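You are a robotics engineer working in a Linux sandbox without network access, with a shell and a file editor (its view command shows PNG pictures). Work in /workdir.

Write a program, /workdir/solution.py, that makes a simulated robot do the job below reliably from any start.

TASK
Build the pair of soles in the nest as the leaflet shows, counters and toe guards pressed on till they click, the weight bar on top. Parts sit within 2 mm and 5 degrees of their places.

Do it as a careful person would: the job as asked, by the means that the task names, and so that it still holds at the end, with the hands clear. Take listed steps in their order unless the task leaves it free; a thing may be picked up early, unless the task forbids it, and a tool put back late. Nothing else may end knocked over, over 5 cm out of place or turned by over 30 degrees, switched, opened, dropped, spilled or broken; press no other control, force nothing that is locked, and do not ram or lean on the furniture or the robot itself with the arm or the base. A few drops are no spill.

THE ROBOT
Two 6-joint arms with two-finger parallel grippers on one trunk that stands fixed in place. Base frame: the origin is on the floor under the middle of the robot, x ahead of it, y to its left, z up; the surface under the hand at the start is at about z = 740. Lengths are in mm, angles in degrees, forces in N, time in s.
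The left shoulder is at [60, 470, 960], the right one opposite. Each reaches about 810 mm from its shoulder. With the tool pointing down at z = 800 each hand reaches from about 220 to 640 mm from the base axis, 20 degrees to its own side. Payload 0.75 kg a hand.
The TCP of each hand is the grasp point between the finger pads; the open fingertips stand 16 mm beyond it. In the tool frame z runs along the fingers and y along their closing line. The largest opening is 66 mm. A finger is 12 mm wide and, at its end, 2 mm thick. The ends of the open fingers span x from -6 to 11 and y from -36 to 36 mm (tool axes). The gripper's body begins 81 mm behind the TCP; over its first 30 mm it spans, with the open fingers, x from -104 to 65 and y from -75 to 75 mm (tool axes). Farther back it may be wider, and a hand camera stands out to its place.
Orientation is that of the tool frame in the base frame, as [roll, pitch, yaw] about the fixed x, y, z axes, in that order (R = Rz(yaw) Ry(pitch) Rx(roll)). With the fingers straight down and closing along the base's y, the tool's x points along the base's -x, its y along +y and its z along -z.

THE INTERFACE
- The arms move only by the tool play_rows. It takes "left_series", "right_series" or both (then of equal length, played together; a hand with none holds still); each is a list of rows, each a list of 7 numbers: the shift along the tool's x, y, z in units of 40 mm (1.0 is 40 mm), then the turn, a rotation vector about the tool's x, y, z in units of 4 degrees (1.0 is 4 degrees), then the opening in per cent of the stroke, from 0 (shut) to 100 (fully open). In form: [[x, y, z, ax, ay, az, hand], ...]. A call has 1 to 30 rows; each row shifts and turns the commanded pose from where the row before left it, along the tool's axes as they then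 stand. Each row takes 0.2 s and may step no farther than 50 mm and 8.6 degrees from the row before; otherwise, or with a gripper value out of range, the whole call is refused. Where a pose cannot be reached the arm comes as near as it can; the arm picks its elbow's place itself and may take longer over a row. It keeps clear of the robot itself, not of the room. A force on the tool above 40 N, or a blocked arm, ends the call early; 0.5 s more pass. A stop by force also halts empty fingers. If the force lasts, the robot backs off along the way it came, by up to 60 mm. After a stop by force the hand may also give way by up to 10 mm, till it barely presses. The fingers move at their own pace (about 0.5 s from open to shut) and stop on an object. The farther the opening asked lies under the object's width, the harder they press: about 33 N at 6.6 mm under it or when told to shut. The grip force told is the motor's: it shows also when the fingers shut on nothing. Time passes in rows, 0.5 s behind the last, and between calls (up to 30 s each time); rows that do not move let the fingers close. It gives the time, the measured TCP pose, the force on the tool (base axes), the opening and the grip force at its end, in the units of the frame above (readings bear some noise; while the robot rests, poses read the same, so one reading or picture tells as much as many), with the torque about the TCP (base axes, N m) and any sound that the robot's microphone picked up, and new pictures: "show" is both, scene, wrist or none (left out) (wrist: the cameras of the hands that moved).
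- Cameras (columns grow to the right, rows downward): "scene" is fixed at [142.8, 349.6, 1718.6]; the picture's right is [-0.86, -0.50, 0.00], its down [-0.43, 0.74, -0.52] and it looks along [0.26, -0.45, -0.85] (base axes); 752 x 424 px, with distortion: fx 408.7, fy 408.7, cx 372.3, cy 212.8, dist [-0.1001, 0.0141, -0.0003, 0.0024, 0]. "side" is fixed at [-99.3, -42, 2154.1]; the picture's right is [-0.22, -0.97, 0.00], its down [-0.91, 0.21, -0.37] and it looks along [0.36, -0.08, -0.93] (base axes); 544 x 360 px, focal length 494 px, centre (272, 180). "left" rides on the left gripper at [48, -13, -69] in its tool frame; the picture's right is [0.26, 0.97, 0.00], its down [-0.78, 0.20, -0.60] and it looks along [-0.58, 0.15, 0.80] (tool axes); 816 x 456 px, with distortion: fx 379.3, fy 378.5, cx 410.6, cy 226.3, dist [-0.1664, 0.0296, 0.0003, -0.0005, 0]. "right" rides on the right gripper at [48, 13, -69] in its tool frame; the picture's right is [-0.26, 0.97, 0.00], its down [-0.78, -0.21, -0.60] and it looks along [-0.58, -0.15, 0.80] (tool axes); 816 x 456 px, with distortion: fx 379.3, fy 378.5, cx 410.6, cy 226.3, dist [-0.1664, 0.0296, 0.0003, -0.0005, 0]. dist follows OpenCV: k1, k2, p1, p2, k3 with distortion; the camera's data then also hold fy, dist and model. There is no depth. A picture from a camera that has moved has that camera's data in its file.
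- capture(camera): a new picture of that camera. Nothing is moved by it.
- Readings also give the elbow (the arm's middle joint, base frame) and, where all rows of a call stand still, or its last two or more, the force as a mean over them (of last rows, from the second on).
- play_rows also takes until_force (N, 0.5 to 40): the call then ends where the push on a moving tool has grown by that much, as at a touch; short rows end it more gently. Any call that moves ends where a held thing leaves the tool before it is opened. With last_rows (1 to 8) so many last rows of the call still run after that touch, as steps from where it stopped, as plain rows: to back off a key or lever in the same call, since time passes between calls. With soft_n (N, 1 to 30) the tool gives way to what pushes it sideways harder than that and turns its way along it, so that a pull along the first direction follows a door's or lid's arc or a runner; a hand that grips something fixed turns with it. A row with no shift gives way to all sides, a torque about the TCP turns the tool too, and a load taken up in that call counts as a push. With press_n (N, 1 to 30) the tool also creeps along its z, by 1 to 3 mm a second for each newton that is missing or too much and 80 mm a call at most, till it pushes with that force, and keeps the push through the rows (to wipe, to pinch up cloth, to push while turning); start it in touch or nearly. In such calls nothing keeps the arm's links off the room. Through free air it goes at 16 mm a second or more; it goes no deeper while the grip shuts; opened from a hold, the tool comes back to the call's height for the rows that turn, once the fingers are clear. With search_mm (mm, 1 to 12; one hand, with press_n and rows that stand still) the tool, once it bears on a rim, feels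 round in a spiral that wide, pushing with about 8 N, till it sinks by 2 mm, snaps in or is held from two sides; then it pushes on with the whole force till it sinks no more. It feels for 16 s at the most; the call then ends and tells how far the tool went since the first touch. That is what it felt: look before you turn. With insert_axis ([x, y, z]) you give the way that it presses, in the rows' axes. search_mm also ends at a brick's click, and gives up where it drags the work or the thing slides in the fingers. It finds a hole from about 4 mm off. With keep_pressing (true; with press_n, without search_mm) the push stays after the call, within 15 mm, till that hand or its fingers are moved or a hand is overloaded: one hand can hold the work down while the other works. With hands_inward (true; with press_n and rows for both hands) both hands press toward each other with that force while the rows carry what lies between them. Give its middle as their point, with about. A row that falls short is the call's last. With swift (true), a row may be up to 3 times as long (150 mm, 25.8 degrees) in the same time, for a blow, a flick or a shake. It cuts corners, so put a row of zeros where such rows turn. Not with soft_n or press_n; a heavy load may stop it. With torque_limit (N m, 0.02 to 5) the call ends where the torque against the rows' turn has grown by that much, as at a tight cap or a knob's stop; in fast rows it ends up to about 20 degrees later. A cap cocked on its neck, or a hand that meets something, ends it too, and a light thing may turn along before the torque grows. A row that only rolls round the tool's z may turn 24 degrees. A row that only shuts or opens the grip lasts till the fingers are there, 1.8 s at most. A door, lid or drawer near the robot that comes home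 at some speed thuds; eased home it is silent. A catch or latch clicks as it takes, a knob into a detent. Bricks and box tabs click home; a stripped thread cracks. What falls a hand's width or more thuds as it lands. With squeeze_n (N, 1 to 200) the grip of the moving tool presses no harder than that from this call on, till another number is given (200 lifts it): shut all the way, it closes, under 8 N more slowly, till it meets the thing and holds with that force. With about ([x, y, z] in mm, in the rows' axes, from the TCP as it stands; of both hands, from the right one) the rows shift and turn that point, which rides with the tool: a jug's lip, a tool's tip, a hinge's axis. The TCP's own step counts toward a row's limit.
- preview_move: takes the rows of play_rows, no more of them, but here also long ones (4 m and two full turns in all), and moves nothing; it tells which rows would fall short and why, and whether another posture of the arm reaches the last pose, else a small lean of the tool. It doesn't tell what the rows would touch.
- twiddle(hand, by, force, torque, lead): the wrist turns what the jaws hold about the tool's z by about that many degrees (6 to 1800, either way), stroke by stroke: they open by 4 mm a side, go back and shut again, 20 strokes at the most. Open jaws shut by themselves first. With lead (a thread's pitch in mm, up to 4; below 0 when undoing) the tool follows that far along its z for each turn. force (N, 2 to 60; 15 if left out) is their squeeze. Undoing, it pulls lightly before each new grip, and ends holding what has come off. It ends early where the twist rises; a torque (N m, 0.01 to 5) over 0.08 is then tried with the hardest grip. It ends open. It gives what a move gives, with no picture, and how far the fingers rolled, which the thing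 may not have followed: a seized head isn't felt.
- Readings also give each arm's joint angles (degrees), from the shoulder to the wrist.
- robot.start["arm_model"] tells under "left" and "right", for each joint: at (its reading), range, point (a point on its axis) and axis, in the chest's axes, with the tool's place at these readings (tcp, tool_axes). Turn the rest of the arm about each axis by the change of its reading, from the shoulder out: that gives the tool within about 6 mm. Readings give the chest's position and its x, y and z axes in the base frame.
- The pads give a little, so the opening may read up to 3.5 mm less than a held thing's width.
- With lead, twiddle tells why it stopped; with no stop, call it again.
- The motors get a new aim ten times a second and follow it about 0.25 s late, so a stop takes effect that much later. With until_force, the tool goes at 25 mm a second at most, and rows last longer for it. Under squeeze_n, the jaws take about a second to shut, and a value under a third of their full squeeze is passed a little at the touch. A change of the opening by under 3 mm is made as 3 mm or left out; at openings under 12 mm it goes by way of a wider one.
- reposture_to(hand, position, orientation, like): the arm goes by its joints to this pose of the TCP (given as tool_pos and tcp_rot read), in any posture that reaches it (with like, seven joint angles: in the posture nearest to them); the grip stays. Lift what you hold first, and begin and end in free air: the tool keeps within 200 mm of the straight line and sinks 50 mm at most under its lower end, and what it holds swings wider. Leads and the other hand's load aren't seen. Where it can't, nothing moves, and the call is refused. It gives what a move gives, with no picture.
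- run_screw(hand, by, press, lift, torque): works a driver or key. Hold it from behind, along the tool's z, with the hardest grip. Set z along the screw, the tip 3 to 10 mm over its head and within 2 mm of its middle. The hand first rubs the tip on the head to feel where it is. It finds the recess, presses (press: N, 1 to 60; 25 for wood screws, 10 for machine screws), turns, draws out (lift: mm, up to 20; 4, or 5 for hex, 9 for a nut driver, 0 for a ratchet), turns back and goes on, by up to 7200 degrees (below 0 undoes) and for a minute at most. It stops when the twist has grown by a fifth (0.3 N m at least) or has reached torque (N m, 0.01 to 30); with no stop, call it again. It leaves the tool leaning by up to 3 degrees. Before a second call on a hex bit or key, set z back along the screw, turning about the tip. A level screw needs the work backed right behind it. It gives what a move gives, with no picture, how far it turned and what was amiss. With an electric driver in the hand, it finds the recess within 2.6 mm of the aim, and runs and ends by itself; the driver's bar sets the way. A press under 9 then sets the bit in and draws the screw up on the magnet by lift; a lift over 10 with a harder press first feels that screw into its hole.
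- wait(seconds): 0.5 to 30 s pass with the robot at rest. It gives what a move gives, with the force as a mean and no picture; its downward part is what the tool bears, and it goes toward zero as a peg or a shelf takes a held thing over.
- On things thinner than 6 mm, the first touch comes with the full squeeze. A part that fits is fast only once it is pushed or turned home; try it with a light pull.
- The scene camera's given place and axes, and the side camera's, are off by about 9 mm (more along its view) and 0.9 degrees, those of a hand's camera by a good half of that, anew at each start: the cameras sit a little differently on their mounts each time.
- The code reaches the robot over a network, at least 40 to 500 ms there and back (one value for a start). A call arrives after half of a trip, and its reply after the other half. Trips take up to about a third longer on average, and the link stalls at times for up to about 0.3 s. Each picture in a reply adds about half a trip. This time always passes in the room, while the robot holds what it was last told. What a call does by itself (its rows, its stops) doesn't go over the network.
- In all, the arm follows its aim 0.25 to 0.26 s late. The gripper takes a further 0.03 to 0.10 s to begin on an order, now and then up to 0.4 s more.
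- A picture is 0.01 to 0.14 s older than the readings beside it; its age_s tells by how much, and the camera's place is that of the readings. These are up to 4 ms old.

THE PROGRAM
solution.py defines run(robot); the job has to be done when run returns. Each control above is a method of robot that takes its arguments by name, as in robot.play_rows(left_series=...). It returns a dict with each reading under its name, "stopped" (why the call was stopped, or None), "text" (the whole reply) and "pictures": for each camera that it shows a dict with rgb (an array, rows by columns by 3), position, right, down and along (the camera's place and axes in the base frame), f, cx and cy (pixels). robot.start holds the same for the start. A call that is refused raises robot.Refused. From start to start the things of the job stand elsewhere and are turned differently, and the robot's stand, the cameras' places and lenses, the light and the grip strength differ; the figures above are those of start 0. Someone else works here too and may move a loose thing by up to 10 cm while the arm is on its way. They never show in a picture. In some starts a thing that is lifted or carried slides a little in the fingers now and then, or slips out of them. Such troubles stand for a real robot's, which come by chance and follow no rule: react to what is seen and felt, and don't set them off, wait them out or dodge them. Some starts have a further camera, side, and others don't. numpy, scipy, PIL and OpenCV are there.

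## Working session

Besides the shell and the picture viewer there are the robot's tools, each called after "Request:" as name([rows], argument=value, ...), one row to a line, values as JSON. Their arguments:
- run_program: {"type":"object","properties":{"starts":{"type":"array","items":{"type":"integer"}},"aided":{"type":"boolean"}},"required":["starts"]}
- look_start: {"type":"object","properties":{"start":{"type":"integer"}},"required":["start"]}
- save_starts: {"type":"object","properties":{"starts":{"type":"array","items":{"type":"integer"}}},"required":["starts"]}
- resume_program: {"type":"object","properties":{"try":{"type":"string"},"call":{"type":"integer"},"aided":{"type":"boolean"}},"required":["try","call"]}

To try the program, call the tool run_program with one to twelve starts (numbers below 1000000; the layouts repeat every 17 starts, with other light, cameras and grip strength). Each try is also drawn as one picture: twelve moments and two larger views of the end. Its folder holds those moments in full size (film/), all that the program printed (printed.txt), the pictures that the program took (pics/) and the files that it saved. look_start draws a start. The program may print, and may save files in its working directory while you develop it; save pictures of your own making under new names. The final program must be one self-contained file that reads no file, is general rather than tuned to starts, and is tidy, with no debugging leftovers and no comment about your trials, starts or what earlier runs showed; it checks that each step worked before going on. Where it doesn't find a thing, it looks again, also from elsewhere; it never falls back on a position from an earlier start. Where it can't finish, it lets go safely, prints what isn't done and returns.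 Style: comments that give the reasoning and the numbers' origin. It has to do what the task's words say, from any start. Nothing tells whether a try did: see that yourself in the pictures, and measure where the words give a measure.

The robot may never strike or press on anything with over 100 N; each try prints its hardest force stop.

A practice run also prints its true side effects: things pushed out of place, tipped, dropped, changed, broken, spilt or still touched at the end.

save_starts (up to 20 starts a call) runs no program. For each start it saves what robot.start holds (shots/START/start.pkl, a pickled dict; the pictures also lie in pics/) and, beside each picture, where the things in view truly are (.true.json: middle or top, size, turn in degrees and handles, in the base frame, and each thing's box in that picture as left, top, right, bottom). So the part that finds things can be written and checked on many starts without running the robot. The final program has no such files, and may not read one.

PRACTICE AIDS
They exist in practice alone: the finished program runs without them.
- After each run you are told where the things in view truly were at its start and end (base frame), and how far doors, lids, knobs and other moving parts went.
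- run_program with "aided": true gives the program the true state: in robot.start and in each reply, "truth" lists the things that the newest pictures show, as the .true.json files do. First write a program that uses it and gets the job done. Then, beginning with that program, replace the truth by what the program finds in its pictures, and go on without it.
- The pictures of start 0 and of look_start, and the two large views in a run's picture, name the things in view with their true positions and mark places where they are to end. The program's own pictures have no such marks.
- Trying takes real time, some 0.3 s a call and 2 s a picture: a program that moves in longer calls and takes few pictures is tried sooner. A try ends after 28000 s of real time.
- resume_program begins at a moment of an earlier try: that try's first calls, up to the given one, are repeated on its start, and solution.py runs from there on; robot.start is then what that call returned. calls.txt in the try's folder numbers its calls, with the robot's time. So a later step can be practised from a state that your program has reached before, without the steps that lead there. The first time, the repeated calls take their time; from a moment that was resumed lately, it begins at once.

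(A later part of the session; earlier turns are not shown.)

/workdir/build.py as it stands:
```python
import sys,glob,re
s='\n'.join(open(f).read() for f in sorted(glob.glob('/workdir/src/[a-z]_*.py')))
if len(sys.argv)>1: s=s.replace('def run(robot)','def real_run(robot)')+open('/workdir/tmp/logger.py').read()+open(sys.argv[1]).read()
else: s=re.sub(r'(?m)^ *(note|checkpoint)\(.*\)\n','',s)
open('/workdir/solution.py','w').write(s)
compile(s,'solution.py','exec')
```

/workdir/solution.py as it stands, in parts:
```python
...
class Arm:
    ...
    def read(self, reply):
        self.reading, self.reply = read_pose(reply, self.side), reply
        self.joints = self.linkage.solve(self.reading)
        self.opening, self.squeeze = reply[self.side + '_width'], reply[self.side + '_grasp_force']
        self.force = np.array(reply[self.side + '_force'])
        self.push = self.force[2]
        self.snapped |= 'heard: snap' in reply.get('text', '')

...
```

```bash
cd /workdir; grep -v "servo\|dip" runs/039_start54/out.txt | awk '$1>=418 && $1<=475' | cut -c1-190; echo; grep -v "servo\|dip" runs/039_start55/out.txt | awk '$1>=425 && $1<=458' | cut -c1-190;  echo; grep -v "servo\|dip" runs/039_start58/out.txt | awk '$1>=352 && $1<=450' | cut -c1-170
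```

```text
 422  1027    press 0 14 [ 0.1  3.5 17.4] [ 246.62 -129.43  792.6 ] [0.97 0.16 0.17] False
 423  1028    press 0 18 [ 0.6  2.4 20.9] [ 246.61 -129.32  792.5 ] [0.87 0.06 0.16] False
 424  1029    press 1.5 22 [ 4.6  9.2 26.4] [ 246.9  -129.54  792.35] [-0.2  -0.11 -0.05] True
 425  1030   let go [ 1.22 -0.76] [ 0.26  1.07 -1.42  1.18 -0.25  0.27]
 429  1040   after (145, 175) [0.13 0.02] [ 0.07 -0.04 -0.08 -0.18  0.11  0.11] [ 248.89 -157.09  757.72]
 429  1040 RESULT heel counter right True
 429  1040 insole left [261.53 336.91 749.64] cost 8.72 left 0.0
 432  1052  view (74, 74) [-0.    0.64  0.02  0.    0.02  0.22] [261.53 337.55 749.67]
 433  1054  view (69, 77) [ 0.27 -0.03  0.01 -0.06  0.02 -0.03] [261.8  337.52 749.68]
 437  1062  grip 40.9 40.3 13.8 [ 1.18 -0.96  0.6 ] 3.0
 439  1067   doubt (0, 73)
 439  1067  held (59, 69) [  0.84  -0.4    6.57  -1.88 -25.7   -0.68] 40.9 [ 0.08  0.07 -0.27 -0.18 -0.01 -0.01]
 439  1067 SETBACK a pose is out of reach
 445  1084 insole left [320.33  81.87 740.  ] cost 4.34 left -20.0
 447  1091  view (84, 85) [-0.19 -0.55  0.    0.   -0.   -0.83] [320.53  82.42 740.  ]
 448  1094  view (69, 69) [ 0.1  -0.12 -0.02  0.    0.   -0.01] [320.43  82.54 739.98]
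 451  1099  grip 40.6 40.3 13.6 [-0.8   0.3  -0.43] 1.0
 454  1108  held (32, 32) [ 0.87 -0.89 -0.27  0.79 -0.07 -1.92] 40.6 [ 0.08 -0.18 -0.19  0.04 -0.04  0.03]
 461  1119  held (33, 33) [ 0.6   0.11 -0.25  0.23  0.08  0.05] 40.6 [ 0.04  0.1  -0.18  0.02 -0.02  0.01]
 464  1123  held (34, 34) [ 0.39  0.06 -0.19 -0.23 -0.   -0.  ] 40.6 [-0.08  0.07 -0.17  0.02 -0.04  0.02]
 466  1126  held (34, 34) [ 0.1   0.13 -0.05  0.66 -0.67  0.43] 40.6 [ 0.31  0.27 -0.23  0.03  0.03 -0.01]
 466  1126   down [1.39 4.12] 0.2 [ 0.18  0.29  3.06  0.52 -0.6   0.65]
 466  1126  held (34, 34) [ 0.19  0.02 -0.03  0.49 -0.07  0.04] 40.6 [ 0.22  0.21 -0.18  0.01  0.02  0.01]
 468  1128  held (32, 34) [-0.05  0.01 -0.01 -0.18  0.02  0.01] 40.6 [ 0.1   0.33 -0.    0.02  0.02 -0.  ]
 475  1138  held (34, 34) [-0.01 -0.03  0.01  0.12 -0.05 -0.04] 40.6 [ 0.11  0.75 -0.21  0.25 -0.02 -0.02]

 426   959  held (35, 35) [-0.11 -0.05 -0.1  -0.03 -0.19  0.26] 3.2 [ 0.05 -0.14 -0.11 -0.04 -0.04  0.03]
 429   963  held (37, 41) [ 0.02 -0.03  0.08 -0.1  -0.35  0.22] 3.2 [ 0.18  0.15 -0.28 -0.06  0.04 -0.01]
 429   963   down [0.72 1.49] 1.2 [ 0.24  0.54  1.22  0.15 -0.37  0.3 ]
 435   970    press 0 14 [-0.4  0.2 15. ] [240.5  -29.33 793.13] [-0.97 -0.23  0.19] False
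 436   971    press 0 18 [-1.  -2.7 18.7] [240.4  -29.24 792.82] [-0.96 -0.13  0.29] False
 437   972    press 1.5 22 [ 5.4 10.2 26.1] [240.52 -29.62 792.61] [ 0.18  0.21 -0.08] True
 438   973   let go [1.13 0.03] [ 0.1   1.01 -0.83  1.37 -0.5   0.24]
 442   982   after (128, 173) [0.24 0.09] [ 0.07 -0.06 -0.23 -0.37 -0.61 -0.21] [248.32 -55.9  757.74]
 442   982 RESULT heel counter right True
 442   982 insole left [264.66 410.75 749.07] cost 0.75 left 10.0
 444   990  view (102, 103) [ 0.5   0.27  0.01 -0.03 -0.   -0.27] [265.16 411.03 749.09]
 445   992  view (101, 101) [ 0.14 -0.19  0.02 -0.04 -0.01 -0.03] [265.31 410.84 749.1 ]
 449   998  grip 40.8 40.3 13.1 [0.55 0.02 0.25] 0.6
 451  1004   doubt (0, 66)
 451  1004  held (44, 44) [ -0.68  -0.59   5.32  -0.89 -17.59  -1.36] 40.8 [ 0.09  0.07  0.27  0.06 -0.02  0.03]
 458  1016  held (45, 45) [ 0.23  0.13  0.   -0.55  0.04  0.03] 40.8 [ 0.03  0.11 -0.07  0.06 -0.01  0.04]

 354   854    press 0 14 [-0.7  1.3 12.3] [438.33  28.26 783.87] [-0.65  0.47 -0.57] False
 355   856    press 0 18 [ 0.5 -2.  17.7] [438.42  28.29 783.86] [-0.6   0.56 -0.67] False
 356   857    press 1.5 22 [-4.3  6.9 20. ] [438.39  28.4  783.94] [-0.11 -0.33 -0.04] False
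 357   858    press 3 26 [-2.4  7.1 22.7] [438.32  28.21 784.15] [ 0.93 -1.71  0.37] False
 358   859    press 4.5 30 [-1.6  7.7 24.4] [438.26  27.99 784.22] [ 1.45 -2.8   0.91] False
 359   860    press 6 30 [-0.3  7.6 24. ] [438.25  27.72 784.37] [ 2.14 -4.09  1.42] False
 360   861    press 7 30 [ 0.5  6.8 24.3] [437.99  27.77 784.51] [ 2.16 -4.78  2.07] False
 362   864   doubt (20, 47)
 362   864  held (42, 48) [ 0.46  0.09  5.53 -4.37 -4.28  0.74] 3.0 [ 0.2   0.12  0.14  0.02 -0.03  0.09]
 366   871  held (44, 48) [ 0.19  0.11 -0.27  0.38 -0.61  0.1 ] 3.0 [ 0.13  0.13 -0.    0.04 -0.    0.02]
 369   875  held (47, 49) [ 0.03 -0.26 -0.35 -0.32 -0.16 -0.37] 3.0 [-0.23 -0.17 -0.17  0.04  0.12 -0.11]
 369   875   down [1.12 3.55] 3.9 [ 0.78  0.13  3.2  -0.59 -0.48 -0.47]
 373   880    press 0 14 [-1.1  2.5 19.1] [440.63  27.64 784.13] [-0.46  0.83 -0.85] False
 374   882    press 0 18 [-1.   2.9 21.7] [440.53  27.82 784.05] [-0.5   0.75 -0.75] False
 375   883    press 1.5 22 [-4.7  7.7 22.1] [440.36  27.74 784.29] [ 0.08 -0.17 -0.33] False
 376   884    press 3 26 [-6.2  9.1 26.1] [440.31  27.58 784.38] [ 0.97 -1.52 -0.16] False
 377   885    press 4.5 26 [-3.6  8.  24.2] [439.98  27.44 784.39] [ 1.77 -2.81  0.37] False
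 378   886    press 6 30 [-3.   9.3 29.1] [439.89  27.44 784.5 ] [ 2.47 -3.9   0.89] False
 379   887    press 7 30 [-4.9 11.1 28.3] [439.88  27.16 784.48] [ 2.77 -4.81  1.37] False
 381   890  held (36, 51) [ 0.91 -0.9   0.34 -0.43 -2.02 -0.65] 3.0 [ 0.14  0.08 -0.41  0.17 -0.01  0.03]
 387   899  held (45, 52) [ 0.32  0.13  0.36 -0.95 -1.6   0.53] 3.0 [-0.34 -0.15 -0.06  0.07  0.04 -0.07]
 390   902  held (46, 52) [ 0.16  0.15  0.12 -0.07 -0.61  0.26] 3.0 [-0.28  0.01 -0.09  0.05  0.02 -0.  ]
 393   907  held (50, 50) [-0.16  0.17  0.15  0.18  0.21  0.11] 3.0 [-0.56 -0.41  0.16 -0.07  0.12 -0.1 ]
 393   907   down [0.65 2.83] 2.7 [0.53 0.09 2.77 0.01 0.18 0.19]
 398   913    press 0 14 [ 3.  -4.2 15.1] [440.74  26.78 784.55] [-0.6   0.77 -0.62] False
 399   914    press 0 18 [-1.5  3.3 19.7] [440.85  26.8  784.45] [-0.6   0.87 -0.64] False
 400   915    press 1.5 22 [-3.9  6.3 18.7] [440.67  26.89 784.59] [-0.07 -0.2  -0.47] False
 401   916    press 3 26 [-5.6  9.7 24.3] [440.51  26.91 784.62] [ 1.04 -1.29  0.02] False
 402   918    press 4.5 30 [-5.2 10.  25.8] [440.52  26.73 784.71] [ 1.83 -2.33  0.32] False
 403   919    press 6 30 [-3.4  9.3 24.6] [440.45  26.39 784.93] [ 3.03 -3.73  0.74] False
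 404   920    press 7 30 [-5.  10.1 25.6] [440.48  26.39 785.01] [ 3.24 -4.26  1.14] False
 406   923  held (31, 53) [ 0.55 -0.46  0.43  0.02 -1.68 -0.28] 3.0 [-0.09  0.01 -0.15 -0.03  0.04  0.  ]
 409   928  held (44, 54) [ 0.37 -0.32  0.57 -1.83 -1.59  0.19] 3.0 [-0.09 -0.39 -0.07  0.07  0.08 -0.09]
 412   931  held (46, 55) [ 0.25  0.17  0.19 -0.26 -0.93  0.21] 3.0 [-0.2  -0.2  -0.16 -0.    0.03 -0.03]
 415   936  held (46, 52) [-0.01  0.    0.02 -0.3  -0.1   0.21] 3.0 [-0.08 -0.11  0.18 -0.03 -0.02  0.03]
 415   936   down [0.31 2.61] 0.9 [ 0.06 -0.24  2.21 -0.61  0.02  0.14]
 420   942    press 0 14 [-3.3  5.6 17.4] [441.75  26.22 784.7 ] [-0.58  0.69 -0.47] False
 421   944    press 0 18 [-5.2  7.3 19.6] [441.74  26.23 784.59] [-0.51  0.7  -0.37] False
 422   944    press 1.5 22 [-7.5 10.3 22.4] [441.88  25.97 784.7 ] [ 0.11 -0.16 -0.23] False
 423   946    press 3 26 [-7.1 10.4 23.1] [441.81  25.63 784.93] [ 1.22 -1.58  0.12] False
 424   947    press 4.5 30 [-8.  11.7 28.6] [441.81  25.35 785.  ] [ 2.12 -2.65  0.15] False
 425   948    press 6 30 [-7.  11.3 27. ] [441.84  25.18 785.08] [ 2.91 -3.69  0.47] False
 426   949    press 7 30 [-6.7 10.9 26.4] [441.72  25.06 785.09] [ 3.57 -4.46  0.55] False
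 427   950 SETBACK it does not go in
 438   975 toe guard left [503.92 115.3  740.  ] cost 4.74 left -28.0
 440   985  view (42, 43) [-5.7  -3.9   0.04 -0.01  0.   -8.66] [497.04 116.01 740.04]
 441   987  view (53, 54) [-0.    0.56  0.06 -0.01 -0.01  0.08] [497.46 116.37 740.1 ]
 446   995  grip 3.3 3.4 32.8 [-0.17  0.54  0.71] 0.9
 448  1000  held (43, 46) [-0.17  0.32  0.36 -0.76  0.44 -0.37] 3.3 [-0.16 -0.1  -0.04 -0.02  0.08 -0.  ]
```

```bash
cd /workdir; python build.py; wc solution.py; grep -n "note(\|checkpoint\|print(" solution.py; awk 'length>104{print FILENAME":"NR":"length}' solution.py | wc -l; awk 'length>108{print NR": "length": "$0}' solution.py; python -m pyflakes solution.py 2>&1 | head; cat > tmp/lint.py <<'E'
import ast,re,collections
src=open('/workdir/solution.py').read();t=ast.parse(src)
names=collections.Counter(re.findall(r'[A-Za-z_]\w*',re.sub(r'#.*','',src)))
for n in ast.walk(t):
    if isinstance(n,(ast.FunctionDef,ast.ClassDef)) and names[n.name]<2: print('unused def',n.name)
    if isinstance(n,ast.FunctionDef):
        st={x.id for x in ast.walk(n) if isinstance(x,ast.Name) and isinstance(x.ctx,ast.Store)}|{a.arg for a in n.args.args}
        ld={x.id for x in ast.walk(n) if isinstance(x,ast.Name) and isinstance(x.ctx,ast.Load)}
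        u=st-ld-{'_','self'}
        if u: print(n.name,n.lineno,u)
for n in t.body:
    if isinstance(n,ast.Assign):
        for x in ast.walk(n.targets[0]):
            if isinstance(x,ast.Name) and names[x.id]<2: print('unused const',x.id)
at=collections.defaultdict(set)
for n in ast.walk(t):
    if isinstance(n,ast.Attribute): at[n.attr].add(type(n.ctx).__name__)
print([k for k,v in at.items() if v=={'Store'}])
E
python tmp/lint.py; grep -n -i "trial\|start \|starts\|run \|runs\|tried\|earlier" solution.py | grep "#\|\"\"\""
```

```text
  2464  15839 125671 solution.py
1396:def footprint(thing, pose):
1583:        under = at_cells(heights(self.others(thing)), footprint(thing, pose))
1626:        underside = footprint(thing, sighting.pose)
1964:            if not at_cells(taken, footprint(self.thing, pose)).any():
2051:                and (at_cells(top, footprint(part, part.pose)) > TABLE).any()]
2447:                print(f'Withdrawing: {setback}')
2462:        print(f'Not done: {", ".join(job.undone())} ({trouble}).')
2464:        print('Both soles are built, with the weight bar on top.')
23
1101: 109:         slopes, error = (slopes * [1, 1, 0.25]).reshape(6, -1).T, error * [1, 1, 0.25]  # height matters less
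1258: 112:             pose = shift(*middle - onto_level(camera, (pixels.min(0) + pixels.max(0)) / 2, middle[2])[0]) @ pose
1588: 111:         elif np.mean(abs(under - PLATE) < 1) > 0.6 and under.max() < PLATE + 1 and abs(pose[2, 3] - PLATE) < 5:
1997: 110:                         or arm.solve(hand, 2 * DEG) is None or not self.bench.clear_of_leaflet(arm, hand, 6)):
2327: 110:         return thing in self.map.things and (thing.clicked if kind in WALLS else self.sits(thing, kind, foot))
python3.13: No module named pyflakes
crowding 1918 {'arm'}
[]
399:    """The weights and the gate that pick out a shape's edges in profiles that run outward."""
683:        self.tried = []  # the (arm, grasp) pairs used on it so far
863:    """A step did not work out; the part is looked for and tried anew."""
1934:        """The cheapest (cost, arm, grasp, goal) that takes the thing from start to one of goals."""
```

```bash
cd /workdir; awk 'length>104{print NR": "$0}' solution.py; python - <<'E'
import ast
t=ast.parse(open('/workdir/solution.py').read())
print([ (n.name,n.end_lineno-n.lineno) for n in ast.walk(t) if isinstance(n,ast.FunctionDef) and not ast.get_docstring(n) and n.end_lineno-n.lineno>3])
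E
```

```text
178:             return points - ((points - hand[:len(across), 3]) @ across)[..., None] * across * (1 - share)
1101:         slopes, error = (slopes * [1, 1, 0.25]).reshape(6, -1).T, error * [1, 1, 0.25]  # height matters less
1138:     around = cv2.GaussianBlur(cue * valid, (0, 0), blur) / (cv2.GaussianBlur(valid, (0, 0), blur) + 1e-6)
1193:     cells = np.mgrid[:720:step, :720:step].transpose(2, 1, 0) + camera[:2, 3] + 200 * camera[:2, 2] - 360
1258:             pose = shift(*middle - onto_level(camera, (pixels.min(0) + pixels.max(0)) / 2, middle[2])[0]) @ pose
1287:         self.hits = sum(self.edges[picture].hits(inverse(camera) @ self.pose) for picture, camera in views)
1294:             self.worth *= (abs(self.pose[2, :2]) < (0.5, 0.3)).all() and -5 < self.pose[2, 3] - TABLE < 40
1322:         if in_view(project(seen), 20) and not at_pixels(picture.blind, project(seen)) and norm(seen) < 450:
1588:         elif np.mean(abs(under - PLATE) < 1) > 0.6 and under.max() < PLATE + 1 and abs(pose[2, 3] - PLATE) < 5:
1620:         """Whether a sighting is not the leaflet, the side of another thing, or a like one found before."""
1784:             thing.kind, thing.foot, np.array([along]), across, lambda h: h / 2))[0] for across in (0, 1))
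1818:                   for (x, y, _), heading, top, width, cost in lines if top > 26 for turn in (0, -40, 40)]
1870:         lines, lowest, leeway = zip(*(wall_point(thing.kind, thing.foot, np.linspace(0.2, 0.8, 9), across,
1937:             first = np.inf if exact and grasp.rough else grasp.cost + self.strain(arm, start @ grasp.hand)
1996:                 if ((at_cells(self.far, swept) > TABLE).any() or at_cells(self.unknown, swept).mean() > 0.1
1997:                         or arm.solve(hand, 2 * DEG) is None or not self.bench.clear_of_leaflet(arm, hand, 6)):
2005:         costs = [(norm((spot - self.thing.pose)[:2, 3]) / 50 + self.strain(arm, spot @ grasp.release), spot)
2018: GUIDED = (*WALLS, 'midsole', 'insole', 'weight bar')  # led down by hand; the others drop in from the rim
2327:         return thing in self.map.things and (thing.clicked if kind in WALLS else self.sits(thing, kind, foot))
2373:         height = {'insole': HOVER, 'midsole': 3.0}.get(kind, (kind not in GUIDED) * (HOLD[kind][1] + HOVER))
2404:                 ((*Planner(self, part, straddles(part, places, drift)).best(part.pose, [part.pose]), part)
2405:                  for part in self.sole(foot) if part.kind in ('outsole', *WALLS)), key=lambda plan: plan[0])
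2450:         return [f'{foot or ""} {kind}'.strip() for kind, foot in ORDER if (kind, foot) not in self.built]
[('to_twist', 5), ('midsole', 4), ('nest', 5), ('nominal_mount', 4), ('finger_points', 4), ('run', 11), ('__init__', 12), ('outline', 4), ('__init__', 11), ('__init__', 12), ('__init__', 8), ('__init__', 4), ('put', 5), ('forget', 5), ('fit', 5), ('revert', 4), ('__init__', 10), ('read', 6), ('play', 4), ('__init__', 30), ('__init__', 19), ('__init__', 8), ('clear_of_leaflet', 4), ('pictures_from', 5), ('survey_views', 5), ('enter', 7), ('note_bare_table', 7), ('__init__', 10), ('__init__', 5), ('take', 20), ('let_go', 7), ('contrast', 6), ('ways_across', 10)]
```

```bash
cd /workdir && ls src && wc -l src/*.py && cat build.py && cat tmp/lint.py && cat tmp/ed.py
```

```text
a_geom.py
b_shapes.py
c_picture.py
d_kin.py
e_map.py
f_arm.py
g_find.py
h_room.py
i_bench.py
j_grasp.py
k_job.py
    84 src/a_geom.py
   198 src/b_shapes.py
   287 src/c_picture.py
    96 src/d_kin.py
   175 src/e_map.py
   289 src/f_arm.py
   222 src/g_find.py
    91 src/h_room.py
   295 src/i_bench.py
   271 src/j_grasp.py
   471 src/k_job.py
  2479 total
import sys,glob,re
s='\n'.join(open(f).read() for f in sorted(glob.glob('/workdir/src/[a-z]_*.py')))
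if len(sys.argv)>1: s=s.replace('def run(robot)','def real_run(robot)')+open('/workdir/tmp/logger.py').read()+open(sys.argv[1]).read()
else: s=re.sub(r'(?m)^ *(note|checkpoint)\(.*\)\n','',s)
open('/workdir/solution.py','w').write(s)
compile(s,'solution.py','exec')
import ast,re,collections
src=open('/workdir/solution.py').read();t=ast.parse(src)
names=collections.Counter(re.findall(r'[A-Za-z_]\w*',re.sub(r'#.*','',src)))
for n in ast.walk(t):
    if isinstance(n,(ast.FunctionDef,ast.ClassDef)) and names[n.name]<2: print('unused def',n.name)
    if isinstance(n,ast.FunctionDef):
        st={x.id for x in ast.walk(n) if isinstance(x,ast.Name) and isinstance(x.ctx,ast.Store)}|{a.arg for a in n.args.args}
        ld={x.id for x in ast.walk(n) if isinstance(x,ast.Name) and isinstance(x.ctx,ast.Load)}
        u=st-ld-{'_','self'}
        if u: print(n.name,n.lineno,u)
for n in t.body:
    if isinstance(n,ast.Assign):
        for x in ast.walk(n.targets[0]):
            if isinstance(x,ast.Name) and names[x.id]<2: print('unused const',x.id)
at=collections.defaultdict(set)
for n in ast.walk(t):
    if isinstance(n,ast.Attribute): at[n.attr].add(type(n.ctx).__name__)
print([k for k,v in at.items() if v=={'Store'}])
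def sub(f,a,b,n=1):
    s=open('/workdir/src/'+f).read();assert s.count(a)>=1,(f,a);assert n!=1 or s.count(a)==1,(f,a,s.count(a));open('/workdir/src/'+f,'w').write(s.replace(a,b))
```

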